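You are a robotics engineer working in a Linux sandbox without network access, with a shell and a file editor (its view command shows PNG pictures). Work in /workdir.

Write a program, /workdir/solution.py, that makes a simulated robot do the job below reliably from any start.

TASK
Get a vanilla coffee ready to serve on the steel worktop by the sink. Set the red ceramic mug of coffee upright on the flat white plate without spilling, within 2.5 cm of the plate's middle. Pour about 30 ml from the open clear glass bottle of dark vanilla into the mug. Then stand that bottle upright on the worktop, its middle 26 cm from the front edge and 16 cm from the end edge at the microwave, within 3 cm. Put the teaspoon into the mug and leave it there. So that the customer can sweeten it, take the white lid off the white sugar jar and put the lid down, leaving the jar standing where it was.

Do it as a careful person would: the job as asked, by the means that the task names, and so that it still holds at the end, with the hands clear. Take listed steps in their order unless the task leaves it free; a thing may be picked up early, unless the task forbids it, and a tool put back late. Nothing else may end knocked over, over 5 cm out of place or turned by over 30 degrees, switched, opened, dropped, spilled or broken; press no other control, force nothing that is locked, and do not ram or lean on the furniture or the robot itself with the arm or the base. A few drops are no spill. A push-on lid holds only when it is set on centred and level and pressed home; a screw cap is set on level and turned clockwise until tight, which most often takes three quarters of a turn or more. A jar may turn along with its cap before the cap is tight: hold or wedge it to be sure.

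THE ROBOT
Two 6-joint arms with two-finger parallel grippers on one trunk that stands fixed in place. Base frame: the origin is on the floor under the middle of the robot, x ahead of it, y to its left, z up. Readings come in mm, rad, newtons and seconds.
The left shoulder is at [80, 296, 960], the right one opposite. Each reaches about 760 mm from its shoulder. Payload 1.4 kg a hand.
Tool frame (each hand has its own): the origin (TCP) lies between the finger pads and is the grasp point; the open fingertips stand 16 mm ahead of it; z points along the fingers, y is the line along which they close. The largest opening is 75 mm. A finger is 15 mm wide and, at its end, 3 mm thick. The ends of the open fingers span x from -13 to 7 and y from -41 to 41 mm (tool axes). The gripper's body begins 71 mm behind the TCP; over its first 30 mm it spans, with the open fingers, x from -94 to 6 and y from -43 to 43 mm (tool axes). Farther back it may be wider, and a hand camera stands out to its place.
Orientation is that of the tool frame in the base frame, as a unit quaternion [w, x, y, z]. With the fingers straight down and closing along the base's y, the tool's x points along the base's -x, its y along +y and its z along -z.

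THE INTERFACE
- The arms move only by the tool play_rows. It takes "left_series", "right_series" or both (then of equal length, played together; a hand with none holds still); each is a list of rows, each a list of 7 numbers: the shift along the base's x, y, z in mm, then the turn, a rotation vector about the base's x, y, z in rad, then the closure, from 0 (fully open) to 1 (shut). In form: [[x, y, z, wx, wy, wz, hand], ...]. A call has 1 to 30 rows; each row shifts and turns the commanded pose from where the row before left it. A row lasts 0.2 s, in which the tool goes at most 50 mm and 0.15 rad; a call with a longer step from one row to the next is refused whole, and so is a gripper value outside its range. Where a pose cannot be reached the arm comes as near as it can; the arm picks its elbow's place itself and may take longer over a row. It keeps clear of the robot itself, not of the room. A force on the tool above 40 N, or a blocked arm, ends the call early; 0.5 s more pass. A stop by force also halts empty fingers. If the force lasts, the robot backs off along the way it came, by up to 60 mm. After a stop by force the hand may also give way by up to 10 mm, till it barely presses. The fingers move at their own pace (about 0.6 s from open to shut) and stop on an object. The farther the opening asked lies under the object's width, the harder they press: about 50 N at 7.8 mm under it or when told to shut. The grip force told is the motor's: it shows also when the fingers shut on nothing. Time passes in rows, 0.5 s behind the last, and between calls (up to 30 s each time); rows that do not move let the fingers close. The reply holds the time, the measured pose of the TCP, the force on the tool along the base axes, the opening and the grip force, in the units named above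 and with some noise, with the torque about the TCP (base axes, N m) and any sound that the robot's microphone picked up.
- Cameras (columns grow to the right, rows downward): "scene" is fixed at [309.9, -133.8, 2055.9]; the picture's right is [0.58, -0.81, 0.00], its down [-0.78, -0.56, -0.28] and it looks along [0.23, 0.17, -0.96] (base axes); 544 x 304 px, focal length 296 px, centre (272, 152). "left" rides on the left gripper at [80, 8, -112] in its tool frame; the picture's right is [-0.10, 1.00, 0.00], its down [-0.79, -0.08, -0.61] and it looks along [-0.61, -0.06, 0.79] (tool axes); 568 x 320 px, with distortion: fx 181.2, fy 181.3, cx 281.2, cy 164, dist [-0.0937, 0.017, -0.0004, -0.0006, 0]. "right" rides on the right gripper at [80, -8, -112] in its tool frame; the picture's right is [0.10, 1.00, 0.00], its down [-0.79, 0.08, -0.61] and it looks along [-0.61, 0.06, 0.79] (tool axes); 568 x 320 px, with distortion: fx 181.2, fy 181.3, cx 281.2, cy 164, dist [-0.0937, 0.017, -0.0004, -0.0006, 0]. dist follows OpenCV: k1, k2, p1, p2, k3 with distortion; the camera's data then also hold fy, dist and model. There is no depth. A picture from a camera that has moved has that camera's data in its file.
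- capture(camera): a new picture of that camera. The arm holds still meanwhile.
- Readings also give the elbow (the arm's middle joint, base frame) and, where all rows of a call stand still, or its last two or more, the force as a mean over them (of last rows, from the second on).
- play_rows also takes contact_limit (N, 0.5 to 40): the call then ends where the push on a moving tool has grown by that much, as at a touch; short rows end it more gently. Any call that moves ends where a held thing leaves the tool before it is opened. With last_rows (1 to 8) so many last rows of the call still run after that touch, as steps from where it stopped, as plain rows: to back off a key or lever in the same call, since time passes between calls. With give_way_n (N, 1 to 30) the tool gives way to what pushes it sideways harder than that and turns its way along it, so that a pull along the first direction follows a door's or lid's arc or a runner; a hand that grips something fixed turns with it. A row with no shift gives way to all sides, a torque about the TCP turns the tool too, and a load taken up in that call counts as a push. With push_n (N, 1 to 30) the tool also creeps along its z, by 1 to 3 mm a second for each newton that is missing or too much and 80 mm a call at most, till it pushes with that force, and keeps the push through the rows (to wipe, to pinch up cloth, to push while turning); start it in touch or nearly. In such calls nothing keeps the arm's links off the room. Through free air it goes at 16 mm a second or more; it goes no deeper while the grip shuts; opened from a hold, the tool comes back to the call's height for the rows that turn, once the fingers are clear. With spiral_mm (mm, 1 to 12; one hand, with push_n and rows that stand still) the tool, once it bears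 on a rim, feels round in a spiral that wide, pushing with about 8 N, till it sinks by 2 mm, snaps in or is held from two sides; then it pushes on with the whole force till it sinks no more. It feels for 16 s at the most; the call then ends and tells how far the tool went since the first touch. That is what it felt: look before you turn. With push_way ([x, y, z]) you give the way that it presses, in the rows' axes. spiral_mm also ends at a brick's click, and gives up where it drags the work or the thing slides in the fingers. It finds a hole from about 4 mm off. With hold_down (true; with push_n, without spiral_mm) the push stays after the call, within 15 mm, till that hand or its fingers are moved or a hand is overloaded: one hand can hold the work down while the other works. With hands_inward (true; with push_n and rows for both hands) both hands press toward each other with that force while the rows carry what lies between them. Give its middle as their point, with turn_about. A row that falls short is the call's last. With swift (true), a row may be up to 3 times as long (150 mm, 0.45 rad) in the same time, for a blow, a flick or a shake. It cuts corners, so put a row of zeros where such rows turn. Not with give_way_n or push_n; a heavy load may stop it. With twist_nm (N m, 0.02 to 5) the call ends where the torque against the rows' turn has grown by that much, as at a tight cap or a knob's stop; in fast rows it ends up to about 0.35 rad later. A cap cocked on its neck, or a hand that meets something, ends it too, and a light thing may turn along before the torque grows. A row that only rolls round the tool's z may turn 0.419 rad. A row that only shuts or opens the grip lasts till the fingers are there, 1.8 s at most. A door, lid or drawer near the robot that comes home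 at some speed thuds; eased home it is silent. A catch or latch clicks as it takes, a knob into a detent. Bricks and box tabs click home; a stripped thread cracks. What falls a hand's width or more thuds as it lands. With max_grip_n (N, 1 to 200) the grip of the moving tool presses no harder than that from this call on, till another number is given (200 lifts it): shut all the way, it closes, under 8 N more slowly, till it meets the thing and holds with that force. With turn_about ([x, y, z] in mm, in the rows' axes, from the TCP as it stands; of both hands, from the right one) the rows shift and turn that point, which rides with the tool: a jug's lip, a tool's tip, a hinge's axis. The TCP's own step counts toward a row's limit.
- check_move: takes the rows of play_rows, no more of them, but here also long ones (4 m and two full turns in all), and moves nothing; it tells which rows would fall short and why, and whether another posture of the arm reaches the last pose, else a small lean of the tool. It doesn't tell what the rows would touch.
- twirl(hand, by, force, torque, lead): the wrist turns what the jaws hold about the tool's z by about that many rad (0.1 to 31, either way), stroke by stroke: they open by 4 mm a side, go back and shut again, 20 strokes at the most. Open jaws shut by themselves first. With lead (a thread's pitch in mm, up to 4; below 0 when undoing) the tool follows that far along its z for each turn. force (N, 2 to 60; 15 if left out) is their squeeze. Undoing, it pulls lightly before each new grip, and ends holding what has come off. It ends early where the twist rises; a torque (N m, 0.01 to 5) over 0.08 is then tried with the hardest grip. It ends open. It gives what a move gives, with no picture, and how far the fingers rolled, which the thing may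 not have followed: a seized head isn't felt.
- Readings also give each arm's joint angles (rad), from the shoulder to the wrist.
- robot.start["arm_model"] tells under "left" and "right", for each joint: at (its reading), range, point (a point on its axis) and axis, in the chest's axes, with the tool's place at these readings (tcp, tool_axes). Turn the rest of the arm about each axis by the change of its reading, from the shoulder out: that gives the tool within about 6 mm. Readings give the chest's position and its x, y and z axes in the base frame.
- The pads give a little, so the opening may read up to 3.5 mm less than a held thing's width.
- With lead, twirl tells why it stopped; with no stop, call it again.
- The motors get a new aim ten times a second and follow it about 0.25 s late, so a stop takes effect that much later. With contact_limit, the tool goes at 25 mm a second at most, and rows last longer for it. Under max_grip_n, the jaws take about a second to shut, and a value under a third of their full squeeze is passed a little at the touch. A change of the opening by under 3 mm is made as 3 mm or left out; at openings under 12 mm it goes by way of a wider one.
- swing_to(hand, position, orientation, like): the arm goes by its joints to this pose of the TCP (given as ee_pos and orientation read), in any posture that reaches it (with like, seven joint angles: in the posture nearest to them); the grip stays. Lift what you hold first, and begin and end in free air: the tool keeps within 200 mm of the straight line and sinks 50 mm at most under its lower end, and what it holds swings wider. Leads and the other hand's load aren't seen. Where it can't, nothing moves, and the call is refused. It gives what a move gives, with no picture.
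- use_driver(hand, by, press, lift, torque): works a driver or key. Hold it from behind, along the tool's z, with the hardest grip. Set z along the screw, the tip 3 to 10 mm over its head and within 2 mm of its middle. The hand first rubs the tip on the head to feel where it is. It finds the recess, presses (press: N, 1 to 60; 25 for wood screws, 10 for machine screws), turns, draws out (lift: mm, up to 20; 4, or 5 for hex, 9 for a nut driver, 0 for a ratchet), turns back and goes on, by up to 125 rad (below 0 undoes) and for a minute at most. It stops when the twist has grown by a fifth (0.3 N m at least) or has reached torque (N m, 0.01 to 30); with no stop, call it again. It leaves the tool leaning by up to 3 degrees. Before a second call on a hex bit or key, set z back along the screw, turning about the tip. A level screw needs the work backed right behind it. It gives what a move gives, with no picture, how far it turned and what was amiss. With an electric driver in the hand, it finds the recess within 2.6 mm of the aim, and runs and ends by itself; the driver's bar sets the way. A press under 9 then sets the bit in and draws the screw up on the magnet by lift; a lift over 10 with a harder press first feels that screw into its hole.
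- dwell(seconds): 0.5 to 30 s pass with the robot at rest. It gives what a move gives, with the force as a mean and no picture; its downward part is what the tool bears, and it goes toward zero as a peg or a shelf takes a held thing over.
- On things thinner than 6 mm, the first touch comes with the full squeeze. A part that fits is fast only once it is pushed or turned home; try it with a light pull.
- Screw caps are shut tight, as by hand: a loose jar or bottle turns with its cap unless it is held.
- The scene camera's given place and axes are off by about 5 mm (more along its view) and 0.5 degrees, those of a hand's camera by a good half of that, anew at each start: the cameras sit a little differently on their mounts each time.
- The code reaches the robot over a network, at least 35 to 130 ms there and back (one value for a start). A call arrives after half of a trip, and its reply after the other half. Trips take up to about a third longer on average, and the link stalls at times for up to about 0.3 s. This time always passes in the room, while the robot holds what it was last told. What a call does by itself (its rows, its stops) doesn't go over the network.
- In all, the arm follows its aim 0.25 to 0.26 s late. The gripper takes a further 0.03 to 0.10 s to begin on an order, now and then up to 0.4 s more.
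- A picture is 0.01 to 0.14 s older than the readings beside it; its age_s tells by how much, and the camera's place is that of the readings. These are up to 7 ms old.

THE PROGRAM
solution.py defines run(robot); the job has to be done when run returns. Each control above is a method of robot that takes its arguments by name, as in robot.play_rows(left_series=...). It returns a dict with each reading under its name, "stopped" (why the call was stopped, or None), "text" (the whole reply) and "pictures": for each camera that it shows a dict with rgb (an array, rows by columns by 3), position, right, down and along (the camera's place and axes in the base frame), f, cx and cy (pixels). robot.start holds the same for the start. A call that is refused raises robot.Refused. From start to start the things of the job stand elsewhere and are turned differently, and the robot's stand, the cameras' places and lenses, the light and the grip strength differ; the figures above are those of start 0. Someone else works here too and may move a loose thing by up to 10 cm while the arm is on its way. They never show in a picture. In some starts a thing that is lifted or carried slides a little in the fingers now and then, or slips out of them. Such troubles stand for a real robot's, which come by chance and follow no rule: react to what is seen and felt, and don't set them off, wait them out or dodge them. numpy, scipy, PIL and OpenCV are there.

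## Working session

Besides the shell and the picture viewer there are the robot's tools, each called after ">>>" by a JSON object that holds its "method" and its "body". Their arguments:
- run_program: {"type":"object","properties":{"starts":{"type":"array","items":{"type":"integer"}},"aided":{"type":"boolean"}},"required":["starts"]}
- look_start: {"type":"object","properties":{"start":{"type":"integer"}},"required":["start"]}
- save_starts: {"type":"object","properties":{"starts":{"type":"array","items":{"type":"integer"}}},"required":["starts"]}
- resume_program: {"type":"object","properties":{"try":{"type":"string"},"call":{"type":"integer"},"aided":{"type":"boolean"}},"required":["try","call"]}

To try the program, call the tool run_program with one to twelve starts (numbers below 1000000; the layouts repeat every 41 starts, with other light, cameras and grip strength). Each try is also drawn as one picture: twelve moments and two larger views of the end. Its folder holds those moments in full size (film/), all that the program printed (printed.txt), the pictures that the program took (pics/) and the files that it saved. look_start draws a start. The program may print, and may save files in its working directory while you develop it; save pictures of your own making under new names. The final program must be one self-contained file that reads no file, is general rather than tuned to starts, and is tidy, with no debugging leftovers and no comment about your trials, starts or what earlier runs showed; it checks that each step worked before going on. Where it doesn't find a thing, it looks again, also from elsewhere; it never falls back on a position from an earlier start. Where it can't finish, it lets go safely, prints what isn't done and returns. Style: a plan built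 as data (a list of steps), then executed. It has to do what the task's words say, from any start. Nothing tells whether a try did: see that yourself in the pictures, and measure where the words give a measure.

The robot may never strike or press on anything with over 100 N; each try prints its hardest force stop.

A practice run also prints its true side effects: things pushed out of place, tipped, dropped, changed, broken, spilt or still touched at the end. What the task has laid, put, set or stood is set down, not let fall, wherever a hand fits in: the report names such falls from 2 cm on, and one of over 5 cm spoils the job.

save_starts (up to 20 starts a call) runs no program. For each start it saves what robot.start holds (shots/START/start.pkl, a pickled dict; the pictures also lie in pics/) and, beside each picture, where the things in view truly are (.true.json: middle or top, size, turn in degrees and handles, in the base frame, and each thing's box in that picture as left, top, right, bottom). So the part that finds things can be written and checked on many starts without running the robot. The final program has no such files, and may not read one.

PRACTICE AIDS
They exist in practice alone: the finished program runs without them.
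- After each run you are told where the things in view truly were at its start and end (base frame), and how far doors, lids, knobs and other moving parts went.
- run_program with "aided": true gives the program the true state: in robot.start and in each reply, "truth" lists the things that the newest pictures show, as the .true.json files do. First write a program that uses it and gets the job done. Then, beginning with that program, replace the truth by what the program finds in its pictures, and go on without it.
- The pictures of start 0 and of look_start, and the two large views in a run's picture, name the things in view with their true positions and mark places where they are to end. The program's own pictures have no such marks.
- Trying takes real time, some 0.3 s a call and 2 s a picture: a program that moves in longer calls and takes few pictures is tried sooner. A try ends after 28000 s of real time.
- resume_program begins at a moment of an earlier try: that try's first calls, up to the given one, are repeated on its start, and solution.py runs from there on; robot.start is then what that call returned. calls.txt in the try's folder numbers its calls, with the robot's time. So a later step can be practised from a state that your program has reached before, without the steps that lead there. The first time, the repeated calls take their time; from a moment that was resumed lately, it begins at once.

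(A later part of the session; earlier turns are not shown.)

```bash
cd /workdir && cat src/f_job.py
```

```text
# ---------------------------------------------------------------- handling things

VIEWPOINTS = ((10, 0, 62, 83, -35, 38), (-35, 8, 60, 83, 20, -25))
OTHER_VIEWPOINTS = ((-5, 22, 85, 80, -25, 25), (-25, 25, 88, 80, 10, -10))
BYSTANDERS = {"soap", "bowl", "cap"}


class Hands:
    """Finds, takes, carries and sets down things with either arm."""

    def __init__(self, robot):
        self.arms = both_arms(robot, dict(robot.start))
        self.world = World(robot, self.arms)
        self.jar = "jar"            # the sugar jar's name: "open jar" once its lid is off
        self.lost = set()           # what has left the fingers without being set down
        self.in_place = set()       # what has been seen at its goal and not been taken since
        self.sure = False           # whether all has gone as planned since the last survey
        self.wall = None            # how the bottle looked from the hand that took it
        self.first_places = {}      # where each thing stood when it was first touched

    def in_sight(self, name):
        return name in self.world.things and self.world.things[name].seen

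    def place_of(self, name):
        if not self.in_sight(name):
            raise Trouble(f"the {name} is not in sight")
        return self.world.things[name].pose

    def sought(self):
        held = {arm.held for arm in self.arms.values()}
        return ({"plate", "mug", "bottle", "spoon", self.jar} | self.lost) - held

    def missing(self):
        return sorted(name for name in self.sought() if not self.in_sight(name))

    def knows_places(self):
        """After any trouble the places count as unknown, as soon as the hands are free to look."""
        busy = any(arm.held for arm in self.arms.values())
        return not self.missing() and (self.sure or busy)

    def survey(self):
        """Looks over the worktop from several viewpoints, and from more if something is missing."""
        world = self.world
        if world.things:
            self.clear_hands()
        else:
            for arm in self.arms.values():
                rise = straight(arm.pose, shift(z=1110 - arm.pose[2, 3]) @ arm.pose, 5)[1:]
                arm.follow(np.vstack([solve_joints(arm.side, rise)[0], mirrored(arm.side, HOME)]))
        world.views = [world.take(camera) for camera in world.cameras]
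        for viewpoints in (VIEWPOINTS, OTHER_VIEWPOINTS):
            for arm in self.arms.values():
                for joints in viewpoints:
                    arm.follow(mirrored(arm.side, joints))
                    world.views.append(world.take(arm.side))
                arm.follow(mirrored(arm.side, HOME))
            world.find_all(self.sought() | BYSTANDERS)
            self.check_lid()
            self.sure = not self.missing()
            if self.sure:
                return
        raise Trouble("not found: " + ", ".join(self.missing()))

    def proceed(self, arm, way, pace, toward):
        """Follows joints; on the way toward a thing it stops to see that this is still in place."""
        places = origin(tool_pose(arm.side, way))
        stops = [np.argmax(norm(places - places[-1], axis=1) < left) for left in (170, 80) if toward]
        for part in filter(len, np.split(way, stops)):
            arm.follow(part, pace)
            self.steady(arm, 5 if arm.grasp and (part[-1] == way[-1]).all() else 10)
            if toward and self.world.look("scene" if arm.held else arm.side, toward):
                raise Trouble("something has been moved")

    def travel(self, arm, joints, toward=None):
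        way = free_route(Space(self.world, arm, max(arm.opening, arm.gap), arm.load), joints)
        self.proceed(arm, way, 0.5 if arm.held else 0.85, toward)

    def carry(self, arm, tool, toward=None):
        """Goes to a tool pose with the held thing low and upright."""
        if not arm.pull or arm.held_pose[2, 3] < TOP + 12:
            self.lift(arm)
        tools = level_route(Space(self.world, arm, arm.opening, arm.load), tool)
        self.proceed(arm, solve_joints(arm.side, tools)[0], 0.35, toward)

    def feel(self, arm):
        if arm.held and not arm.feels_thing():
            raise Trouble(f"the {arm.held} has left the fingers")

    def steady(self, arm, within):
        """Lets the hand come to rest; what it holds has to be there still, and to hang free."""
        self.feel(arm)
        arm.settle(within)
        if arm.held and arm.held_pose[2, 3] < TOP + 70 and arm.pose[2, 3] > arm.wanted[2, 3] + within + 1:
            arm.relax()
            self.note_slide(arm, arm.held_pose[2, 3] - TOP)

    def note_slide(self, arm, slide, most=8):
        """Allows for how far the held thing has slid down; more than a little calls for a new plan."""
        if abs(slide) > most:
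            arm.grasp = arm.grasp.moved(shift(z=slide))
            raise Trouble(f"the {arm.held} has slid in the fingers")

    def close_on(self, name, choice):
        """Brings the chosen hand to a thing and shuts it; tells the thing's pose as the hand saw it."""
        merit, arm, grasp = choice
        if not possible(merit):
            raise Trouble(f"no hand can take the {name}")
        arm.gap = grasp.opening
        self.travel(arm, solve_joints(arm.side, self.place_of(name) @ grasp.standoff)[0], name)
        pose = self.world.close_up(self.world.things[name], self.world.latest(arm.side))
        self.first_places.setdefault(name, self.place_of(name))
        arm.grasp = grasp
        _, halfway, there = pose @ straight(grasp.standoff, grasp.tool, 3)
        arm.shift_to(halfway, 0.3)
        arm.settle(3)
        if name == "spoon":
            arm.touch_down(there)
        else:
            arm.shift_to(there, 0.25)
            arm.settle(3)
        arm.grip(0)
        if not arm.feels_thing():
            raise Trouble(f"the fingers have missed the {name}")
        return pose

    def pick(self, name, choice):
        self.close_on(name, choice)
        choice.arm.held = self.world.things.pop(name).name
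        self.lost.discard(name)
        self.in_place.discard(name)
        if name == "bottle":
            self.wall = self.world.held_wall(choice.arm)
        self.lift(choice.arm)
        return choice.arm

    def lift(self, arm):
        """Takes the weight of the held thing and raises it a little."""
        arm.pull = SHAPES[arm.held].weight
        arm.shift_to(arm.held_pose @ arm.grasp.lifted, 0.25)
        self.steady(arm, 8)

    def holding(self, name, use, anew=False):
        """Gets a thing into a hand so that it is fit for a use, if need be by way of a handier place."""
        world, use = self.world, cache(use)
        for arm in self.arms.values():
            if arm.held == name:
                if not anew and possible(np.ravel(use(arm, arm.grasp))[0]):
                    return arm
                self.put_aside(arm, use)
        self.clear_hands()
        for relays_left in (2, 1, 0):
            pose, choice = self.place_of(name), choose(world, name, use)
            if choice.merit >= 5 or "jar" in name or not relays_left:
                break
            merit, spot = relay(world, name, pose, takings(world, name), use)
            if not possible(merit) or merit < choice.merit + 5:
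                break
            self.set_down(self.pick(name, choose(world, name, partial(reach, world, name, spot))), spot)
            self.review()
        return self.pick(name, choice)

    def stand(self, name, goal, toward=None):
        """Stands a thing at a goal, turned as is handiest."""
        arm = self.holding(name, lambda *how: standings(self.world, name, goal, *how)[0].max(1))
        merits, poses = standings(self.world, name, goal, arm, arm.grasp)
        self.set_down(arm, poses[merits[0].argmax()], toward)

    def lower(self, arm, goal, toward=None):
        """Carries the held thing to a pose and lowers it until it stands."""
        self.carry(arm, goal @ arm.grasp.lifted, toward)
        if arm.held == "mug":
            self.world.regauge(arm)
        arm.touch_down(goal @ arm.grasp.tool)

    def set_down(self, arm, goal, toward=None):
        self.lower(arm, goal, toward)
        self.let_go(arm, goal)

    def place_aside(self, arm, use=lambda arm, grasp: COMFORT):
        """A place close by where the held thing can be taken anew for a use; None if there is none."""
        merit, spot = relay(self.world, arm.held, arm.held_pose, [(UNSPUN, arm, arm.grasp)], use)
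        return spot if possible(merit) else None

    def put_aside(self, arm, *use):
        spot = self.place_aside(arm, *use)
        if spot is None:
            raise Trouble(f"there is no place for the {arm.held}")
        self.set_down(arm, spot)
        self.review()

    def let_go(self, arm, pose):
        """Opens the fingers and backs away; what was held is taken to be at the pose."""
        arm.relax()
        if arm.held:
            self.world.put(arm.held, pose)
        arm.held = None
        arm.grip(arm.grasp.opening)
        away, arm.grasp = arm.held_pose @ arm.grasp.standoff, None
        arm.shift_to(away, 0.3)

    def landing(self, arm):
        """Where to look first for a thing that has left this hand."""
        pose = arm.held_pose
        if arm.held == "spoon" and apart(pose, self.world.things["mug"].pose) < 35:
            return pose
        return shift(*origin(pose)[:2], TOP) @ turn(2, bearing(*pose[:2, 0]))

    def park(self):
        """Takes the empty hands off whatever they are at, and out of the way."""
        for arm in self.arms.values():
            if arm.grasp and not (arm.held and arm.feels_thing()):
                self.lost |= {arm.held} - {None}
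                self.let_go(arm, self.landing(arm))
        for arm in self.arms.values():
            if not arm.held and np.abs(arm.joints - mirrored(arm.side, HOME)).max() > 12:
                arm.gap = WIDEST
                self.travel(arm, mirrored(arm.side, HOME))

    def review(self):
        """Gets the empty hands out of the way and looks at everything."""
        self.park()
        self.world.look()
        self.check_lid()

    def check_lid(self):
        """A lid that is lost may still be on the jar."""
        if "lid" in self.lost and self.jar in self.world.things:
            self.jar = self.world.identify(self.jar, ("jar", "open jar"))
            if self.jar == "jar":
                self.lost.remove("lid")
                self.world.things.pop("lid", None)

    def clear_hands(self):
        self.park()
        for arm in self.arms.values():
            if arm.held:
                self.put_aside(arm)


# ---------------------------------------------------------------- the job

VANILLA = 30.0                  # ml
DRIP, FLOW = 4.0, 5.0           # ml that leave the bottle at each dip, and for each further degree
BOTTLE_GOAL = (260, -160)       # from the worktop's corner


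class Job(Hands):
    """The steps of the job, each with the test that tells whether it is done."""

    def __init__(self, robot):
        super().__init__(robot)
        self.poured = 0.0
        self.dry_tilt = 79.0    # up to this tilt nothing is expected to leave the bottle
        self.eyes = []          # from where the coffee has been watched

    def stands_at(self, name, goal, within):
        """Whether a thing is at its goal; once it has been seen there, it takes more to doubt it."""
        if not self.in_sight(name) or name in self.lost:
            return False
        if miss_of(name, self.place_of(name), goal) > within + 10 * (name in self.in_place):
            return False
        self.in_place.add(name)
        return True

    def set_mug(self):
        self.stand("mug", shift(*origin(self.place_of("plate"))[:2], TOP + PLATE_FLOOR), "plate")

    def mug_is_set(self):
        return self.in_sight("plate") and self.stands_at("mug", self.place_of("plate"), 21)

    def pour(self):
        """Takes the bottle to the mug, and the other hand to where its camera sees the coffee."""
        world, mug = self.world, self.place_of("mug")

        def planner():
            watching = {arm: lookouts(world, arm, self.eyes) for arm in self.arms.values()}
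            return cache(partial(plan_pour, world, watching))

        def use(arm, grasp):
            onward = reach(world, "bottle", self.bottle_goal(), arm, grasp).max()
            return plan(arm, grasp).merit - 4 * (not possible(onward))
        plan = planner()
        arm = self.holding("bottle", use, anew=True)
        if self.place_of("mug") is not mug:
            plan = planner()
        watcher, (merit, tools, lookout) = arm.other, plan(arm, arm.grasp)
        if not possible(merit):
            raise Trouble("there is no way to pour while the other hand watches")
        self.carry(arm, tools(0), "mug")
        self.check_bottle(arm, 30)
        self.travel(watcher, lookout, "mug")
        self.eyes.append(origin(watcher.pose @ watcher.mount))
        watched = world.close_up(world.things["mug"], world.latest(watcher.side))
        self.dose(arm, tools, lambda: coffee_depths(world.take(watcher.side), watched))

    def check_bottle(self, arm, above):
        """Looks whether the bottle has slid, by the part of it that pouring has not changed."""
        self.note_slide(arm, slide_between(self.wall, self.world.held_wall(arm), above), 5)

    def dose(self, arm, tools, depths):
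        """Tips the bottle a little farther each time, and measures what has come out.

        Under the bottle the coffee lies in shadow and is stirred up: there it only shows that
        something has landed. How much that was is read with the bottle drawn away.
        """
        before, earlier, tilt = depths(), self.poured, self.dry_tilt
        self.gauge(earlier + coffee_gain(before, before))
        while not self.is_poured():
            so_far, flowing = self.poured, self.poured > earlier + 3
            step = np.clip((VANILLA - DRIP - so_far) / FLOW, *((0.5, 2.25) if flowing else (1, 3)))
            try:
                arm.slide(tools(np.linspace(0, tilt - 7, 12)), 0.6)
                shaded = None if flowing else depths()
                while tilt < TILTS[-1]:
                    tilt += step
                    arm.settle(8)
                    arm.slide(tools(np.array([tilt])), 0.7)
                    arm.slide(tools(np.array([tilt - 7])), 1.0)
                    self.feel(arm)
                    if flowing or not coffee_gain(shaded, depths()) < 2:
                        break
            finally:
                arm.slide(tools(np.linspace(tilt - 7, 0, 16)), 0.6)
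                self.gauge(earlier + coffee_gain(before, depths()))
            gained = self.poured > so_far + 2.5
            if gained:
                self.dry_tilt = tilt - 9
            self.check_bottle(arm, 54)
            if not self.is_poured() and (flowing and not gained or tilt >= TILTS[-1]):
                raise Trouble("nothing more arrives in the mug; the bottle may have turned in the fingers")

    def gauge(self, poured):
        if np.isnan(poured):
            raise Trouble("the coffee's level does not show")
        self.poured = poured

    def is_poured(self):
        return self.poured > VANILLA - 4

    def bottle_goal(self):
        return shift(*(self.world.corner + BOTTLE_GOAL), TOP)

    def stand_bottle(self):
        self.stand("bottle", self.bottle_goal())

    def bottle_stands(self):
        return self.in_sight("bottle") and self.stands_at("bottle", self.bottle_goal(), 18)

    def dip_spoon(self):
        world = self.world
        self.place_of("mug")
        if self.in_sight("spoon"):
            world.bare_mug = world.take("scene")
        arm = self.holding("spoon", lambda arm, grasp: dippings(world, arm, grasp)[0].max())
        merits, spoons = dippings(world, arm, arm.grasp)
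        spoon = spoons[merits.argmax()]
        self.travel(arm, solve_joints(arm.side, shift(z=RIM_CLEARANCE) @ spoon @ arm.grasp.tool)[0], "mug")
        arm.touch_down(spoon @ arm.grasp.tool)
        self.feel(arm)
        if arm.held_pose[2, 3] > spoon[2, 3] + 35:
            raise Trouble("the spoon has not gone into the mug")
        self.let_go(arm, spoon)

    def spoon_is_in(self):
        return self.world.spoon_is_in()

    def open_jar(self):
        """One hand holds the jar down, where both can get at it, and the other takes the lid off."""
        world = self.world
        self.clear_hands()
        stood = self.place_of("jar")
        place, hold, pull = plan_opening(world, stood)
        holder, puller, carried = hold.arm, pull.arm, apart(place, stood) > 1
        self.close_on("jar", hold)
        if carried:
            holder.held = world.things.pop("jar").name
            world.kept_free = holder.balls()
            self.lower(holder, place)
            holder.relax()
            self.note_slide(holder, holder.held_pose[2, 3] - TOP - 4)
            holder.held = None
            world.put("jar", place, True)
        self.clear_lid(holder)
        self.pull_lid(holder, puller, self.close_on("jar", pull))
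        puller.held, puller.grasp = "lid", puller.grasp.moved(shift(z=-LID_SEAT))
        del world.things["jar"]
        holder.held = self.jar = "open jar"
        if carried:
            holder.relax()
        else:
            self.let_go(holder, place)

    def clear_lid(self, holder):
        """Grips the jar less deeply for as long as the fingers' upper edges are caught on its lid."""
        for _ in range(3):
            if holder.opening > WAIST:
                holder.grip(WIDEST)
                holder.shift_to(shift(*-5 * holder.pose[:2, 2]) @ holder.wanted, 0.25)
                holder.settle(3)
                holder.grip(0)
        if not holder.feels_thing():
            raise Trouble("the fingers have missed the jar")

    def pull_lid(self, holder, puller, jar):
        """Pulls at the lid, harder and harder, and lifts it clear of the jar."""
        def spread():
            return puller.pose[2, 3] - holder.pose[2, 3]
        shut = spread()
        self.lost.add("lid")        # until it is felt in the fingers, clear of the jar
        for force, arm in product((6, 9, 12, 15, 18), (holder, puller)):
            arm.bear(force if arm is puller else -force)
            if "heard: pop" in arm.readings["text"] or spread() > shut + 12:
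                break
        puller.pull = SHAPES["lid"].weight
        puller.slide(jar @ puller.grasp.lifted, 0.3)
        puller.settle(10)
        if spread() < shut + 25 or not puller.feels_thing():
            raise Trouble("the lid has not come off in the fingers")
        self.lost.remove("lid")

    def jar_is_open(self):
        return self.jar == "open jar"

    def lay_lid(self):
        arm = self.holding("lid", lambda arm, grasp: COMFORT)
        if arm.other.held and self.place_aside(arm) is None:
            self.return_jar()
            self.review()
        self.put_aside(arm)

    def lid_lies(self):
        return "lid" in self.world.things and "lid" not in self.lost

    def return_jar(self):
        place = self.first_places["jar"]
        self.world.kept_free = NO_BALLS
        self.set_down(self.holding(self.jar, partial(reach, self.world, self.jar, place)), place)

    def jar_is_back(self):
        return "jar" not in self.first_places or self.stands_at(self.jar, self.first_places["jar"], 20)


Step = namedtuple("Step", "words do is_done")
PLAN = [
    Step("find the things", Job.survey, Job.knows_places),
    Step("set the mug on the plate", Job.set_mug, Job.mug_is_set),
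    Step("pour 30 ml of vanilla into the mug", Job.pour, Job.is_poured),
    Step("stand the bottle in its place", Job.stand_bottle, Job.bottle_stands),
    Step("put the teaspoon into the mug", Job.dip_spoon, Job.spoon_is_in),
    Step("take the lid off the sugar jar", Job.open_jar, Job.jar_is_open),
    Step("put the lid down", Job.lay_lid, Job.lid_lies),
    Step("leave the jar where it was", Job.return_jar, Job.jar_is_back),
]
TRIES = 9


def attempt(robot, job, words, action):
    try:
        action(job)
    except (Trouble, robot.Refused) as trouble:
        job.sure = False
        print(f"Trouble ({words}): {trouble}")


def run(robot):
    """Works on the first step that is not done, looks at the outcome, and so on to the end."""
    job, tries = Job(robot), Counter()
    while step := next((step for step in PLAN if tries[step] < TRIES and not step.is_done(job)), None):
        tries[step] += 1
        attempt(robot, job, step.words, step.do)
        if step is not PLAN[0]:
            attempt(robot, job, "look at the outcome", Job.review)
    attempt(robot, job, "let go", Job.clear_hands)
    undone = [step.words for step in PLAN[1:] if not step.is_done(job)]
    print("Not done: " + "; ".join(undone) if undone else "All is done.")
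```

```bash
cd /workdir && cat src/a_geo.py src/b_arm.py
```

```text
"""Gets a vanilla coffee ready to serve: mug on the plate, vanilla, spoon, sugar jar opened.

Lengths are in mm and angles in degrees. A pose is a 4 x 4 matrix in the base frame, and
most functions take whole arrays of poses. A ball is a row (x, y, z, radius).
"""
from collections import Counter, namedtuple
from dataclasses import dataclass, replace
from functools import cache, partial
from itertools import accumulate, product

import cv2
import numpy as np
from numpy.linalg import inv, norm
from scipy import ndimage
from scipy.sparse import csr_array
from scipy.sparse.csgraph import dijkstra
from scipy.spatial.distance import cdist
from scipy.spatial.transform import Rotation


class Trouble(Exception):
    """Something did not go as planned; the step may be tried again."""


# ---------------------------------------------------------------- geometry

def sin(angle):
    return np.sin(np.radians(angle))


def cos(angle):
    return np.cos(np.radians(angle))


def bearing(x, y):
    return np.degrees(np.arctan2(y, x))


def wrap(angle):
    return (angle + 180) % 360 - 180


def columns(*values):
    return np.stack(np.broadcast_arrays(*values), -1).astype(float)


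def combos(*ranges):
    """Every combination of the ranges' values, as one flat array per range."""
    return [values.ravel() for values in np.meshgrid(*ranges, indexing="ij")]


def turn(axis, angle):
    """Poses that turn about x, y or z (axis 0, 1 or 2)."""
    pose = np.tile(np.eye(4), np.shape(angle) + (1, 1))
    i, j = (axis + 1) % 3, (axis + 2) % 3
    pose[..., i, i] = pose[..., j, j] = cos(angle)
    pose[..., j, i] = sin(angle)
    pose[..., i, j] = -sin(angle)
    return pose


def shift(x=0, y=0, z=0):
    offset = columns(x, y, z)
    pose = np.tile(np.eye(4), offset.shape[:-1] + (1, 1))
    pose[..., :3, 3] = offset
    return pose


def twist(vector):
    """The pose that turns by a rotation vector."""
    pose = np.eye(4)
    pose[:3, :3] = Rotation.from_rotvec(np.array(vector, float), degrees=True).as_matrix()
    return pose


def rotation_between(first, second):
    """The rotation vectors, about the base's axes, that lead from first to second."""
    change = second[..., :3, :3] @ first[..., :3, :3].swapaxes(-1, -2)
    return Rotation.from_matrix(change).as_rotvec(degrees=True)


def origin(pose):
    return pose[..., :3, 3]


def apart(first, second):
    """The level distance between poses."""
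    return norm((origin(first) - origin(second))[..., :2], axis=-1)


def heading(tool):
    """Which way a hand with level jaws faces."""
    return bearing(tool[..., 1, 1], -tool[..., 0, 1])


def placed(pose, points):
    """Points or balls that are given in a pose's frame, in the base frame."""
    moved = points[..., :3] @ pose[..., :3, :3].swapaxes(-1, -2) + pose[..., None, :3, 3]
    rest = np.broadcast_to(points[..., 3:], moved.shape[:-1] + (points.shape[-1] - 3,))
    return np.concatenate([moved, rest], -1)


def straight(first, second, count=9):
    """Poses evenly along the straight way from one pose to another."""
    spin, step = rotation_between(first, second), origin(second) - origin(first)
    shares = np.linspace(0, 1, count)
    poses = np.array([twist(share * spin) @ first for share in shares])
    poses[:, :3, 3] = origin(first) + shares[:, None] * step
    return poses


def aimed(yaw, pitch, roll=0):
    """Tool orientations: pitch 0 is level, 90 is down; at roll 0 the camera hangs below."""
    return turn(2, yaw) @ turn(1, pitch) @ turn(0, roll) @ turn(1, 90)


# ---------------------------------------------------------------- the arms' build

SIDES = {"left": 1, "right": -1}
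LOWEST = np.array([-147.8, -88.0, 17.0, -88.0, -88.0, -118.0])     # the elbow stays a little bent
HIGHEST = np.array([147.8, 118.0, 175.0, 88.0, 88.0, 118.0])
LINKS = (shift(), shift(20), shift(z=264) @ turn(1, -90), shift(245, 0, 60), shift(74), shift())
FLANGE = turn(1, 90) @ shift(44, 0, 166.3)
JOINT_AXES = (2, 1, 1, 1, 2, 0)
WIDEST = 75.0
NO_BALLS = np.zeros((0, 4))


def arm_base(side):
    return np.array([60.0, 300.0 * SIDES[side], 960.0])


def joint_frames(side, joints):
    """The poses of the six joints and of the tool."""
    frames = [shift(*arm_base(side))]
    for index, (link, axis) in enumerate(zip(LINKS, JOINT_AXES)):
        frames.append(frames[-1] @ link @ turn(axis, joints[..., index]))
    return frames[1:] + [frames[-1] @ FLANGE]


def tool_pose(side, joints):
    return joint_frames(side, joints)[-1]


def solve_joints(side, pose, offsets=0):
    """The joints for tool poses, and how far they lie inside their limits (below 0: no way)."""
    wrist = pose @ inv(FLANGE)
    x, y, z = np.moveaxis(origin(wrist) - arm_base(side), -1, 0)
    swing = bearing(x, y)
    rest = turn(2, -swing) @ wrist
    pitch = bearing(rest[..., 0, 0], -rest[..., 2, 0])
    yaw = np.degrees(np.arcsin(np.clip(rest[..., 1, 0], -1, 1)))
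    roll = bearing(rest[..., 1, 1], -rest[..., 1, 2])
    out, up = np.hypot(x, y) - 20 - 74 * cos(pitch), z + 74 * sin(pitch)
    upper, fore, span = 264, np.hypot(245, 60), np.hypot(out, up)
    bend = np.clip((upper ** 2 + span ** 2 - fore ** 2) / (2 * upper * span), -1, cos(4))
    shoulder = bearing(up, out) - np.degrees(np.arccos(bend))
    slope = bearing(out - upper * sin(shoulder), upper * cos(shoulder) - up) + bearing(245, 60)
    joints = columns(swing, shoulder, slope - shoulder + 90, pitch - slope, yaw, roll)
    room = np.minimum(joints - offsets - LOWEST, HIGHEST - joints + offsets).min(-1)
    return joints, np.minimum(room, upper + fore - span)


def finger_balls(opening):
    outline = [(5, 14, 3), (-4, 14, 3), (4, 0, 6), (-17, 0, 6), (2, -18, 10), (-15, -18, 10),
               (-33, -18, 10), (-1, -36, 16), (-25, -36, 16), (-48, -36, 16), (-70, -50, 14),
               (-89, -57, 14), (-5, -57, 24), (-38, -57, 24), (-10, -82, 30), (-48, -82, 30)]
    return np.array([(x, sign * (opening + thick) / 2, z, thick / 2 + 1)
                     for sign in (-1, 1) for x, z, thick in outline])


def palm_balls(side):
    """The gripper's body, motor and camera, in the tool frame."""
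    plate = [(x, y, -80, 13) for x in (-84, -57, -30, -4) for y in (-33, 0, 33)]
    motor = [(-44, 0, -110, 30), (-44, 0, -140, 32), (-44, 0, -166, 36), (-85, 0, -95, 15)]
    camera = [(86, 8 * SIDES[side], -124, 16), (50, 0, -126, 8), (20, 0, -126, 8)]
    return np.array(plate + motor + camera, float)


def arm_balls(side, joints, opening, extra=NO_BALLS):
    """Balls that fill the fingers, the palm, the links and whatever else rides on the tool."""
    frames = joint_frames(side, joints)
    upper = np.array([(0, 0, z, 40.0) for z in (90, 150, 210, 264)])
    fore = np.array([(x, 0, 55, 38.0) for x in (0, 50, 100, 150, 200, 245)])
    return np.concatenate([
        placed(frames[6], np.vstack([finger_balls(opening), palm_balls(side)])),
        placed(frames[1], upper), placed(frames[2], fore),
        placed(frames[3], np.array([(30, 0, 10, 38.0), (70, 0, 45, 38.0), (70, 0, 85, 40.0)])),
        placed(frames[6], extra)], -2)


# ---------------------------------------------------------------- moving an arm

STIFFNESS = np.radians([80, 80, 80, 10, 10, 10]) * 1000    # N mm per degree at each joint
FRICTION = np.array([0.2, 0.72, 0.43, 0.32, 0.25, 0.2])    # by so much a moving joint lags
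STRIDE, SWEEP = 42.0, 7.0                                  # the longest shift and turn of a row
SPARE = 0.6                                                # commands keep so far off the joints' ends


class Arm:
    """One arm. Its joints are soft, stick and read a little wrong; its moves allow for that."""

    def __init__(self, robot, side, readings):
        self.robot, self.side, self.readings = robot, side, readings
        self.other = None               # the other arm
        self.offsets = np.zeros(6)      # the constant part of true joints minus read joints
        self.trim = np.zeros(6)         # by how much the joints come to rest off their aim
        self.command = self.read        # the joints last commanded
        self.lead = np.zeros(6)         # the part of that command which overcomes friction
        self.target = self.joints       # the true joints last wanted
        self.gap = self.opening         # the opening wanted by the end of the next move
        self.last_gap = self.gap
        self.grasp = None               # set for as long as the fingers are around a thing
        self.held = None                # that thing's name, once they are shut on it
        self.pull = 0.0                 # the upward force on it, in N
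        self.mount = inv(tool_pose(side, self.read)) @ camera_pose(readings["pictures"][side])

    @property
    def read(self):
        angles, sign = np.degrees(self.readings[self.side + "_joint angles"]), SIDES[self.side]
        return np.array([-sign * angles[0], angles[1], angles[3], angles[4],
                         sign * (angles[5] - 90), -sign * angles[6]])

    @property
    def opening(self):
        return self.readings[self.side + "_opening"]

    @property
    def joints(self):
        return self.read + self.misreading(self.read)

    @property
    def pose(self):
        return tool_pose(self.side, self.joints)

    @property
    def wanted(self):
        return tool_pose(self.side, self.target)

    @property
    def held_pose(self):
        return self.pose @ inv(self.grasp.tool)

    @property
    def load(self):
        return load_balls(self.held, self.grasp.tool) if self.held else NO_BALLS

    @property
    def pins(self):
        """Whether the fingers are shut on a thing that stays where it stands."""
        return self.gap == 0 and not self.held

    def balls(self):
        return arm_balls(self.side, self.joints, self.opening, self.load)

    def feels_thing(self):
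        """Whether the shut fingers stand as far apart as the grasp wants."""
        return self.gap == 0 and self.grasp.width[0] < self.opening < self.grasp.width[1]

    def misreading(self, joints):
        """True joints minus read joints: the offsets, and the shoulder's bend under the arm's weight."""
        lever = apart(tool_pose(self.side, joints) @ shift(-44, 0, -110), shift(*arm_base(self.side)))
        return self.offsets + columns(0, 0.0029 * (lever - 320), 0, 0, 0, 0)

    def give(self, joints):
        """By how much the joints have to be overdriven for the pull."""
        if not self.pull:
            return 0
        *frames, tool = joint_frames(self.side, joints)
        middle = origin(tool @ inv(self.grasp.tool) @ shift(z=self.grasp.tool[2, 3]))
        return self.pull * columns(*(np.cross(frame[..., :3, axis], middle - origin(frame))[..., 2]
                                     for frame, axis in zip(frames, JOINT_AXES))) / STIFFNESS

    def play(self, commands):
        """Plays one row to each of the joint commands."""
        poses = tool_pose(self.side, np.vstack([self.command, commands]))
        gaps = np.where(np.arange(len(commands))[::-1] < 3, self.gap, self.last_gap)
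        rows = np.column_stack([np.diff(origin(poses), axis=0),
                                np.radians(rotation_between(poses[:-1], poses[1:])),
                                np.clip(1 - gaps / WIDEST, 0, 1)])
        reply = self.robot.play_rows(**{self.side + "_series": rows.tolist()})
        self.readings.update(reply)
        self.command, self.last_gap = commands[-1], self.gap
        if reply["stopped"]:
            for arm in (self, self.other):      # a stop resets the commanded pose of both
                arm.begin_here()
            if "left the tool" in reply["stopped"]:
                self.gap = self.last_gap = max(self.opening, 1)
            raise Trouble(f"the {self.side} arm was stopped: {reply['stopped']}")
        if "out of reach" in reply["text"]:
            self.begin_here()
            raise Trouble(f"the {self.side} arm has fallen short")

    def begin_here(self):
        self.command, self.lead, self.target = self.read, np.zeros(6), self.joints

    def follow(self, joints, pace=1.0):
        """Moves smoothly through true joints."""
        joints = np.clip(np.atleast_2d(joints), LOWEST + self.offsets, HIGHEST + self.offsets)
        aims = np.vstack([self.command - self.lead,
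                          joints - self.misreading(joints) + self.trim + self.give(joints)])
        aims = resampled(aims, np.arange(len(aims)), np.arange(0, len(joints) + 0.01, 0.1))
        leads = list(accumulate(np.diff(aims, axis=0), initial=self.lead,
                                func=lambda lead, step: np.clip(lead + 5 * step, -FRICTION, FRICTION)))
        commands = np.clip(aims + leads, LOWEST + SPARE, HIGHEST - SPARE)
        self.target, self.lead = joints[-1], leads[-1]
        efforts = np.maximum(effort(self.side, commands), effort(self.side, aims) / pace)
        clock = np.append(0, np.cumsum(efforts))
        calls = int(np.ceil(clock[-1] / 26))
        span = clock[-1] / calls
        rows = np.arange(np.ceil(span) + 2)
        ticks = np.cumsum(np.minimum(np.minimum(rows + 1, rows[::-1] + 1), 3))
        for call in range(calls):
            self.play(resampled(commands, clock, span * (call + ticks / ticks[-1])))

    def slide(self, poses, pace):
        """Moves through tool poses, or as near to them as the arm gets."""
        joints, room = solve_joints(self.side, poses, self.offsets)
        if room.min() < -12:
            raise Trouble(f"the {self.side} arm cannot reach")
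        self.follow(joints, pace)

    def shift_to(self, pose, pace):
        self.slide(straight(self.wanted, pose, 6), pace)

    def settle(self, within):
        """Makes up for what the joints still trail; the hand must be free to move."""
        for _ in range(3):
            miss = norm(origin(self.wanted) - origin(self.pose))
            if miss > 45:
                raise Trouble(f"the {self.side} hand is held back")
            near = max(miss, norm(rotation_between(self.wanted, self.pose))) < within
            self.trim = np.clip(self.trim + (0.5 if near else 0.9) * (self.target - self.joints), -4, 4)
            if near:
                return
            self.follow(self.target, 0.5)

    def bear(self, pull):
        """Changes the pull on the held thing without moving it."""
        self.pull = pull
        self.follow(self.target, 0.4)

    def touch_down(self, pose):
        """Lowers the hand to a pose, and farther for as long as it meets nothing."""
        self.shift_to(pose, 0.2)
        self.pull = 0.0
        for depth in range(10, 60, 10):
            self.shift_to(shift(z=-depth) @ pose, 0.25)
            if self.pose[2, 3] > self.wanted[2, 3] + 6:
                return
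        raise Trouble(f"the {self.side} hand found nothing under it")

    def relax(self):
        """Stops pressing on whatever the hand touches."""
        self.pull, self.trim = 0.0, np.zeros(6)
        self.follow(self.joints, 0.5)

    def grip(self, gap):
        self.gap = gap
        self.play(np.array([self.command] * 2))


def both_arms(robot, readings):
    left, right = (Arm(robot, side, readings) for side in SIDES)
    left.other, right.other = right, left
    return {"left": left, "right": right}


def effort(side, joints):
    """How many rows at full speed each step from one set of joints to the next takes."""
    poses = tool_pose(side, joints)
    return np.max([norm(np.diff(origin(poses), axis=0), axis=1) / STRIDE,
                   norm(rotation_between(poses[:-1], poses[1:]), axis=1) / SWEEP,
                   np.abs(np.diff(joints, axis=0)).max(1) / (1.5 * SWEEP)], axis=0) + 1e-6


def resampled(values, clock, times):
    return np.column_stack([np.interp(times, clock, column) for column in values.T])


def camera_pose(picture):
    pose = shift(*picture["position"])
    left, _, right = np.linalg.svd(columns(picture["right"], picture["down"], picture["along"]))
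    pose[:3, :3] = left @ right
    return pose
```

```bash
cd /workdir && cat src/c_see.py
```

```text
# ---------------------------------------------------------------- pictures

TOP = 910.0     # the worktop's height


class Camera:
    """A camera and its errors: its turn and shift on the mount, then its arm's joint offsets."""

    def __init__(self, name, arm=None):
        self.name, self.arm = name, arm
        self.spread = np.array([0.2] * 3 + [2] * 3 + [0.6, 0.7, 0.9, 2, 2.5, 3] if arm else
                               [0.4] * 3 + [4, 4, 8])
        self.errors = np.zeros(len(self.spread))

    def correct(self, change):
        self.errors = self.errors + change
        if self.arm:
            self.arm.offsets = self.errors[6:]

    def locate(self, told):
        """The true pose for a told one, and how each error turns it and shifts it."""
        frames = []
        if self.arm:
            read = solve_joints(self.name, told @ inv(self.arm.mount))[0]
            frames = joint_frames(self.name, read + self.arm.misreading(read))
            told = frames[-1] @ self.arm.mount
        pose = told @ shift(*self.errors[3:6]) @ twist(self.errors[:3])
        axes = [frame[:3, axis] for frame, axis in zip(frames, JOINT_AXES)]
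        swings = [np.radians(np.cross(axis, origin(pose) - origin(frame)))
                  for axis, frame in zip(axes, frames)]
        return (pose, np.column_stack([pose[:3, :3], np.zeros((3, 3))] + axes),
                np.column_stack([np.zeros((3, 3)), pose[:3, :3]] + swings))


class View:
    """One picture with its camera's pose, its edges and its colours."""

    def __init__(self, camera, picture, screens):
        self.camera, self.told = camera, camera_pose(picture)
        self.focal = np.array([picture["f"], picture.get("fy", picture["f"])])
        self.centre = np.array([picture["cx"], picture["cy"]])
        self.lens = np.array(picture.get("dist", np.zeros(5)), float)
        self.rgb = picture["rgb"].astype(np.float32)
        self.height, self.width = self.rgb.shape[:2]
        self.locate()
        self.rays = self.pixel_rays(4)
        self.screened = self.range_map(screens)
        self.edges, self.colours = edge_map(self.rgb), colour_maps(self.rgb)
        self.segments = self.lines()
        self.shadows = {}       # thing: its range map

    def locate(self):
        self.pose, self.turns, self.shifts = self.camera.locate(self.told)

    def pixel_rays(self, step):
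        rows, across = np.mgrid[:self.height:step, :self.width:step] + (step - 1) / 2
        matrix = np.column_stack([np.vstack([np.diag(self.focal), (0, 0)]), (*self.centre, 1)])
        flat = cv2.undistortPointsIter(columns(across, rows).reshape(-1, 1, 2), matrix, self.lens,
                                       None, None, (cv2.TERM_CRITERIA_COUNT, 30, 0))
        rays = columns(*flat.reshape(*rows.shape, 2).transpose(2, 0, 1), 1)
        return rays / norm(rays, axis=-1, keepdims=True)

    def range_map(self, balls):
        """For every fourth pixel, how far it is to the nearest of the balls."""
        balls = placed(inv(self.pose), balls)
        balls = balls[norm(balls[:, :3], axis=1) > balls[:, 3] + 10]
        along = self.rays @ balls[:, :3].T
        hit = (along > 0) & ((balls[:, :3] ** 2).sum(1) - along ** 2 < (balls[:, 3] + 3) ** 2)
        ranges = np.where(hit, along, 1e4).min(-1, initial=1e4).astype(np.float32)
        return cv2.erode(cv2.morphologyEx(ranges, cv2.MORPH_OPEN, np.ones((5, 5))), np.ones((2, 2)))

    def project(self, points):
        """The pixel columns and rows of points that are given in the camera's frame."""
        depth = np.maximum(points[..., 2], 1)
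        x, y = np.clip(points[..., 0] / depth, -4, 4), np.clip(points[..., 1] / depth, -4, 4)
        k1, k2, p1, p2, k3 = self.lens
        square = x * x + y * y
        gain = 1 + square * (k1 + square * (k2 + square * k3)) + 2 * (p1 * y + p2 * x)
        return (self.focal[0] * (x * gain + p2 * square) + self.centre[0],
                self.focal[1] * (y * gain + p1 * square) + self.centre[1])

    def shows(self, points, across, rows, ranges):
        inside = (across > 2) & (across < self.width - 3) & (rows > 2) & (rows < self.height - 3)
        screen = ranges[np.clip(rows / 4, 0, ranges.shape[0] - 1).astype(int),
                        np.clip(across / 4, 0, ranges.shape[1] - 1).astype(int)]
        return inside & (points[..., 2] > 20) & (screen ** 2 > np.einsum("...i,...i", points, points))

    def lines(self):
        """The straight edges: their planes' normals, their middles' rays, their lengths in px."""
        focal = 1.1 * self.focal[0]
        half = np.array([self.width, self.height]) * (0.67 if self.lens.any() else 0.55)
        rows, across = np.mgrid[-half[1]:half[1], -half[0]:half[0]]
        grey = sampled(cv2.GaussianBlur(self.rgb.mean(2), (0, 0), 0.5),
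                       *self.project(columns(across, rows, focal)))
        light = np.log(grey + 25)
        detail = np.tanh(4 * (light - cv2.GaussianBlur(light, (0, 0), 6)))
        found = cv2.createLineSegmentDetector().detect((128 + 126 * detail).astype(np.uint8))[0]
        ends = (np.zeros((0, 2, 2)) if found is None else found.reshape(-1, 2, 2)) - half
        lengths = norm(ends[:, 0] - ends[:, 1], axis=1)
        rays = columns(ends[..., 0], ends[..., 1], focal)
        middles = rays.mean(1) / norm(rays.mean(1), axis=1, keepdims=True)
        normals = np.cross(rays[:, 0], rays[:, 1])
        keep = (lengths > 12) & self.shows(5000 * middles, *self.project(5000 * middles), self.screened)
        return normals[keep] / norm(normals[keep], axis=1, keepdims=True), middles[keep], lengths[keep]

    def squareness(self, slack):
        """The turn by which the straight edges miss the base's axes, and how firmly they tell it."""
        normals, middles, lengths = self.segments
        normals = normals @ self.pose[:3, :3].T
        sines = np.sqrt(np.maximum(1 - (middles @ self.pose[:3, :3].T) ** 2, 0.05))
        line, axis = np.arange(len(normals)), np.abs(normals / sines).argmin(1)
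        miss = np.degrees(normals / sines)[line, axis]
        slope = np.cross(normals, np.eye(3)[axis]) / sines[line, axis, None]
        weight = (np.minimum(lengths, 120) / 19 / (1 + (miss / np.hypot(slack, 15 / lengths)) ** 2)) ** 2
        doubt = inv(slope.T @ (slope * weight[:, None]) + 1e-6 * np.eye(3))
        return doubt @ slope.T @ (weight * miss), inv(doubt + 0.25 ** 2 * np.eye(3))


def sampled(image, across, rows):
    """The image's values at a two-dimensional array of places."""
    return cv2.remap(image, across.astype(np.float32), rows.astype(np.float32),
                     cv2.INTER_LINEAR, borderMode=cv2.BORDER_REPLICATE)


def edge_map(rgb):
    """Per pixel, the edge's strength times (cos, sin) of twice its normal's angle."""
    light = np.log(cv2.GaussianBlur(rgb, (0, 0), 0.6) + 20)
    dx, dy = (cv2.Scharr(light, cv2.CV_32F, *order) / 32 for order in ((1, 0), (0, 1)))
    doubled = np.dstack([(dx * dx - dy * dy).mean(2), (2 * dx * dy).mean(2)])
    strength = np.sqrt(norm(doubled, axis=2, keepdims=True)) + 1e-6
    sharp = doubled / (strength * (strength + 0.035))
    return 0.6 * sharp + 0.6 * cv2.GaussianBlur(sharp, (0, 0), 1.8)


def colour_maps(rgb):
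    """Per pixel, how well (0 to 1) it fits each colour's name."""
    smooth = cv2.GaussianBlur(rgb, (0, 0), 0.7) + 8
    level = smooth.mean(2)
    plain = (level > 50) & (level < 235)
    cast = np.median((smooth / level[..., None])[plain], axis=0) if plain.any() else np.ones(3)
    red, green, blue = np.log(smooth / cast.astype(np.float32)).transpose(2, 0, 1)
    light = np.log(level) - cv2.blur(np.log(level), (61, 61))
    speck = np.maximum(*(cv2.morphologyEx(np.log(level), kind, np.ones((13, 13)))
                         for kind in (cv2.MORPH_TOPHAT, cv2.MORPH_BLACKHAT)))

    def rising(value, low, high):
        return np.clip((value - low) / (high - low), 0, 1)

    tinted = rising(np.maximum(np.abs(red - green), np.abs(green - blue)), 0.12, 0.3)
    return {"red": rising(red - np.maximum(green, blue), 0.3, 0.7),
            "green": rising(green - np.maximum(red, blue), 0.15, 0.45),
            "beige": rising(green - blue, 0.04, 0.16) * (1 - rising(np.abs(red - green), 0.15, 0.3)),
            "white": rising(light, -0.3, 0.5) * (1 - tinted),
            "dark": rising(-light, 0.1, 0.8),
            "speck": cv2.GaussianBlur(rising(speck, 0.06, 0.25), (0, 0), 0.8)}


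# ---------------------------------------------------------------- the things' shapes

@dataclass(frozen=True)
class Round:
    """A thing that is round about its z, with its foot at z = 0."""
    profile: tuple          # (height, radius) from the foot up
    rims: tuple             # (height, radius) of circles that show from above
    bands: tuple            # (height, radius) of circles that show on the near side
    colour: str
    coloured: tuple         # between these heights
    weight: float = 0.0     # N

    @property
    def height(self):
        return self.profile[-1][0]

    @property
    def radius(self):
        return max(radius for _, radius in self.profile)

    def radius_at(self, height):
        return np.interp(height, *zip(*self.profile))

    def posts(self):
        """Upright cylinders that enclose it, as (x, y, top, radius)."""
        if self.profile[-1][1] < 0.5 * self.radius:     # it has a neck
            return columns(0, 0, (0.75 * self.height, self.height), (self.radius, 0.7 * self.radius))
        return columns(0, 0, [self.height], self.radius)

    def balls(self):
        """Balls that fill it."""
        size = min(self.radius, self.height / 2, 16)
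        balls = []
        for height in np.linspace(size, self.height - size, int(np.ceil(self.height / size / 1.5))):
            radius = self.radius_at(height + size / 2)
            for ring in np.arange(max(radius - size, 0), -1e-6, -2.5 * size):
                angles = np.linspace(0, 360, int(ring / 3.5) + 1, endpoint=False)
                balls.append(columns(ring * cos(angles), ring * sin(angles), height, min(size, radius)))
        return np.vstack(balls)

    def outline(self, eye, fine):
        """Points and tangents of the edges seen from the eye, and which of them face it."""
        toward, away, up = bearing(eye[:, :1], eye[:, 1:2]), norm(eye[:, :2], axis=1)[:, None], eye[:, 2:]
        parts = []
        count = int(self.height / 14 * fine) if self.height > 25 else 0
        heights = (np.arange(count) + 0.5) / max(count, 1) * self.height
        radii = self.radius_at(heights)
        slopes = (self.radius_at(heights + 2) - self.radius_at(heights - 2)) / 4
        graze = (radii + slopes * (up - heights)) / np.maximum(away, 1)
        for sign in (-1, 1):
            angle = toward + sign * np.degrees(np.arccos(np.clip(graze, -1, 1)))
            x, y = cos(angle), sin(angle)
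            parts.append((columns(radii * x, radii * y, heights), columns(slopes * x, slopes * y, 1),
                          np.abs(graze) < 0.95))
        for height, radius in self.rims + self.bands:
            count = int(np.clip(radius / 2.5, 8, 28) * fine)
            rim = (height, radius) in self.rims
            angle = np.linspace(-180, 180, count, endpoint=False) if rim else np.linspace(-70, 70, count // 2)
            x, y = cos(toward + angle), sin(toward + angle)
            facing = (away * cos(angle) > 1.3 * radius) | (rim & (up > height))
            parts.append((columns(radius * x, radius * y, height), columns(-y, x, 0), facing))
        return [np.concatenate(part, 1) for part in zip(*parts)]

    def patches(self, eye):
        """Points on its coloured surface, and points just beside it."""
        toward = bearing(eye[:, :1], eye[:, 1:2])
        if self.height < 25:
            heights, angles = combos([self.height], np.arange(0, 360, 45))
            on, off = 0.8 * self.radius, self.radius + 10
            beside = angles
        else:
            heights, angles = combos(np.linspace(*self.coloured, 3), [-40, -15, 15, 40])
            on, off = self.radius_at(heights), self.radius_at(heights) + 10
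            beside = 90 * np.sign(angles)
        return (columns(on * cos(toward + angles), on * sin(toward + angles), heights),
                columns(off * cos(toward + beside), off * sin(toward + beside), heights))


class Spoon:
    """The teaspoon: its bowl's middle is over the origin and its handle runs along -x."""
    # Along, half width and height of its edge, from the bowl's tip to the handle's end.
    edge = np.array([(22, 0, 10), (19, 7, 10), (10, 12.5, 9.5), (-3, 14.7, 9), (-16, 12.5, 9.5),
                     (-26, 5, 11.5), (-35, 2.7, 13), (-50, 3, 10.5), (-70, 3.3, 7), (-90, 4.2, 4),
                     (-112, 5.5, 2), (-118, 2, 2)], float)
    height, radius, colour, weight = 14, 15, "speck", 0.2

    def at(self, along):
        return np.array([np.interp(-along, -self.edge[:, 0], column) for column in self.edge.T]).T

    def posts(self):
        return np.array([(x, 0, 13, 8 if x < -20 else 15) for x in range(6, -118, -20)], float)

    def balls(self):
        along, width, height = self.at(np.array([12, 0, -12, *range(-28, -119, -11)])).T
        return columns(along, 0, np.maximum(height - 2, width * 0.8), np.maximum(width * 0.8, 4))

    def outline(self, eye, fine):
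        along = np.concatenate([np.linspace(21, -23, 6 * fine), np.linspace(-34, -114, 7 * fine)])
        sides = np.array([(1, 1, 1), (1, -1, 1)])[:, None]
        points = (self.at(along) * sides).reshape(-1, 3)
        tangents = ((self.at(along + 1) - self.at(along - 1)) * sides).reshape(-1, 3)
        return points, tangents / norm(tangents, axis=1)[:, None], np.ones((len(eye), len(points)))

    def patches(self, eye):
        on = [(16, 0), (7, 10), (7, -10), (-10, 10), (-10, -10), (-3, 0),
              (-35, 0), (-55, 0), (-75, 0), (-90, 0), (-102, 0), (-113, 0)]
        off = [(40, 0), (55, 0), (-138, 0), (-153, 0), (22, 30), (22, -30), (-20, 28), (-20, -28),
               (-60, 22), (-60, -22), (-105, 20), (-105, -20)]
        return (columns(along, across, self.at(along)[:, 2])
                for along, across in map(np.transpose, (on, off)))


JAR_BODY = ((0, 31), (5, 31.5), (42, 31.5), (57, 24.3), (85, 22.4), (118, 28.2))
SPOON_BOWL = Round(((0, 14), (7, 14)), (), (), "speck", (0, 7))
SHAPES = {
    "mug": Round(((0, 35), (6, 36), (95, 39.5)), ((95, 38),), ((1, 35),), "red", (15, 80), 4.8),
    "soap": Round(((0, 33), (123, 33), (141, 20), (153, 12), (190, 10)), (), ((0, 33),), "green", (8, 125)),
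    "plate": Round(((0, 70), (20, 100)), ((19.5, 100),), (), "white", (0, 20)),
    "jar": Round(JAR_BODY + ((119.5, 33), (145, 33)), ((144.5, 32.5),), ((0, 31), (119.5, 33)),
                 None, (90, 140), 2.2),
    "bowl": Round(((0, 36), (8, 36), (33, 62.5), (50, 69.5), (66, 75.5)), ((66, 75.5),), ((0, 36),),
                  None, (35, 62)),
    "bottle": Round(((0, 23.5), (4, 24.5), (90, 24.5), (110, 22), (128, 15), (140, 11.5), (154, 11.5)),
                    ((154, 11),), ((1, 23.5), (18.5, 24.5), (70, 24.5)), "beige", (25, 64), 2.1),
    "spoon": Spoon(),
    "cap": Round(((0, 14.5), (16, 14.5)), ((16, 14.5),), ((0, 14.5),), "dark", (0, 16)),
    "open jar": Round(JAR_BODY + ((135, 28.5),), ((135, 28),), ((0, 31),), None, (0, 0), 2.0),
    "lid": Round(((0, 33), (25.5, 33)), ((25, 32.5),), ((0, 33),), "white", (5, 22), 0.2),
}
MUG_RIM, MUG_FLOOR, PLATE_FLOOR, LID_SEAT = 95.0, 7.0, 9.0, 119.5      # heights
HANDLE_POSTS = np.array([(50, 0, 88, 11), (66, 0, 88, 11)], float)      # in the mug's frame
HANDLE_BALLS = columns((50, 66, 70, 62, 47), 0, (80, 72, 55, 36, 26), 9)


def eye_in(local):
    """Where the camera is in a thing's frame, given that frame's poses in the camera's."""
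    return -np.einsum("nij,ni->nj", local[:, :3, :3], origin(local))


def colour_fit(view, shape, poses, ranges):
    """How much better the shape's colour fits on it than beside it (up to 1), at each pose."""
    if not shape.colour:
        return np.zeros(len(poses))
    local = inv(view.pose) @ poses
    on, off = (placed(local, patch) for patch in shape.patches(eye_in(local)))
    colour, pixels = view.colours[shape.colour], view.project(on)
    contrast = sampled(colour, *pixels) - sampled(colour, *view.project(off))
    return (contrast * view.shows(on, *pixels, ranges)).mean(1)


def edge_fit(view, shape, poses, ranges, fine=1):
    """The share of the shape's outline that lies on edges, and the share that would show."""
    local = inv(view.pose) @ poses
    points, tangents, facing = shape.outline(eye_in(local), fine)
    ahead, points = placed(local, points + tangents), placed(local, points)
    across, rows = view.project(points)
    dx, dy = np.subtract(view.project(ahead), (across, rows))
    edge = sampled(view.edges, across, rows)
    fit = (edge[..., 0] * (dy * dy - dx * dx) - edge[..., 1] * 2 * dx * dy) / (dx * dx + dy * dy + 1e-9)
    weight = facing * view.shows(points, across, rows, ranges) / np.maximum(facing.sum(1), 1)[:, None]
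    return (weight * fit).sum(1), weight.sum(1)


def best_fit(score, spread, rounds=6, count=120):
    """The parameters that score best, sought by narrowing a cloud of trials around zero."""
    random = np.random.default_rng(0)
    middle, cloud = np.zeros(len(spread)), np.diag(np.square(spread, dtype=float))
    for _ in range(rounds):
        trials = random.multivariate_normal(middle, cloud, count)
        best = trials[np.argsort(-score(trials))[:count // 8]]
        cloud = 0.8 * (best - middle).T @ (best - middle) / len(best) + 0.03 * cloud
        middle = best.mean(0)
    return middle


def worktop_edge(views, axis, places, span):
    """Where the plain worktop begins, going inward through the places along x or y (axis 0, 1)."""
    along, inward = np.meshgrid(np.linspace(*span, 80), places, indexing="ij")
    grid = columns(inward, along, TOP) if axis == 0 else columns(along, inward, TOP)
    votes = np.zeros(len(places))
    for view in views:
        points = placed(inv(view.pose), grid)
        pixels = view.project(points)
        light = np.log(sampled(view.rgb, *pixels).mean(2) + 15)
        step = np.tanh(ndimage.gaussian_filter1d(light, 1.5, axis=1, order=1) / 0.03)
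        shown = view.shows(points, *pixels, view.screened)
        line = (step * shown).sum(0) / (shown.sum(0) + 15)
        beyond = np.roll(ndimage.maximum_filter1d(np.abs(line), 25), -20)
        votes += ndimage.gaussian_filter1d(np.maximum(np.maximum(line, -0.6 * line) - beyond, 0), 2)
    return places[votes.argmax()]


def bottle_wall(view, pose):
    """The fine pattern on the bottle's wall toward -x, in rows of 1 mm from 20 mm under its foot."""
    angle, height = np.meshgrid(np.arange(124, 237, 2), np.arange(-20, 86))
    points = placed(inv(view.pose) @ pose, columns(24.5 * cos(angle), 24.5 * sin(angle), height))
    light = np.log(sampled(view.rgb, *view.project(points)).mean(2) + 20)
    return light - cv2.GaussianBlur(light, (0, 0), 5)


def slide_between(before, after, above):
    """By how many mm what lay above a height in one such pattern lies lower in another."""
    fits = cv2.matchTemplate(after, before[above + 20:96, 10:-10], cv2.TM_CCOEFF_NORMED).max(1)
    slides = above + 20 - np.arange(len(fits))
    return slides[np.argmax(fits - np.abs(slides) / 500)]


def mug_bore(depth):
    """The mug's inner radius at a depth under its rim."""
    return 35.7 - 0.035 * depth


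def coffee_depths(view, mug):
    """How far under the rim the dark coffee meets the pale far wall, all along it; NaN if hidden."""
    eye = origin(inv(mug) @ view.pose)
    depth, angle = np.meshgrid(np.arange(12, 75, 0.1), bearing(*-eye[:2]) + np.linspace(-60, 60, 61))
    wall = columns(mug_bore(depth) * cos(angle), mug_bore(depth) * sin(angle), MUG_RIM - depth)
    at_rim = wall + (eye - wall) * (depth / (eye[2] - wall[..., 2]))[..., None]
    points = placed(inv(view.pose) @ mug, wall)
    pixels = view.project(points)
    shown = (norm(at_rim[..., :2], axis=-1) < mug_bore(0) - 2) & view.shows(points, *pixels, view.screened)
    light = ndimage.gaussian_filter(sampled(view.rgb, *pixels).mean(2), (0.7, 3))
    mean = ndimage.uniform_filter1d(light, 40)
    above, below = np.roll(mean, 40, 1), np.roll(mean, -25, 1)
    edge = (light < 0.68 * above) & (below < 0.55 * above) & (depth > 20)
    edge &= ndimage.minimum_filter1d(shown, 60)
    return np.where(edge.any(1), depth[0, edge.argmax(1)], np.nan)


def coffee_gain(before, after):
    """How many ml lie between two readings of the coffee's depths; NaN if too little of it shows."""
    both = ~np.isnan(before + after)
    if both.sum() < 8:
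        return np.nan
    return np.median((np.pi * mug_bore((before + after) / 2) ** 2 * (before - after))[both]) / 1000
```

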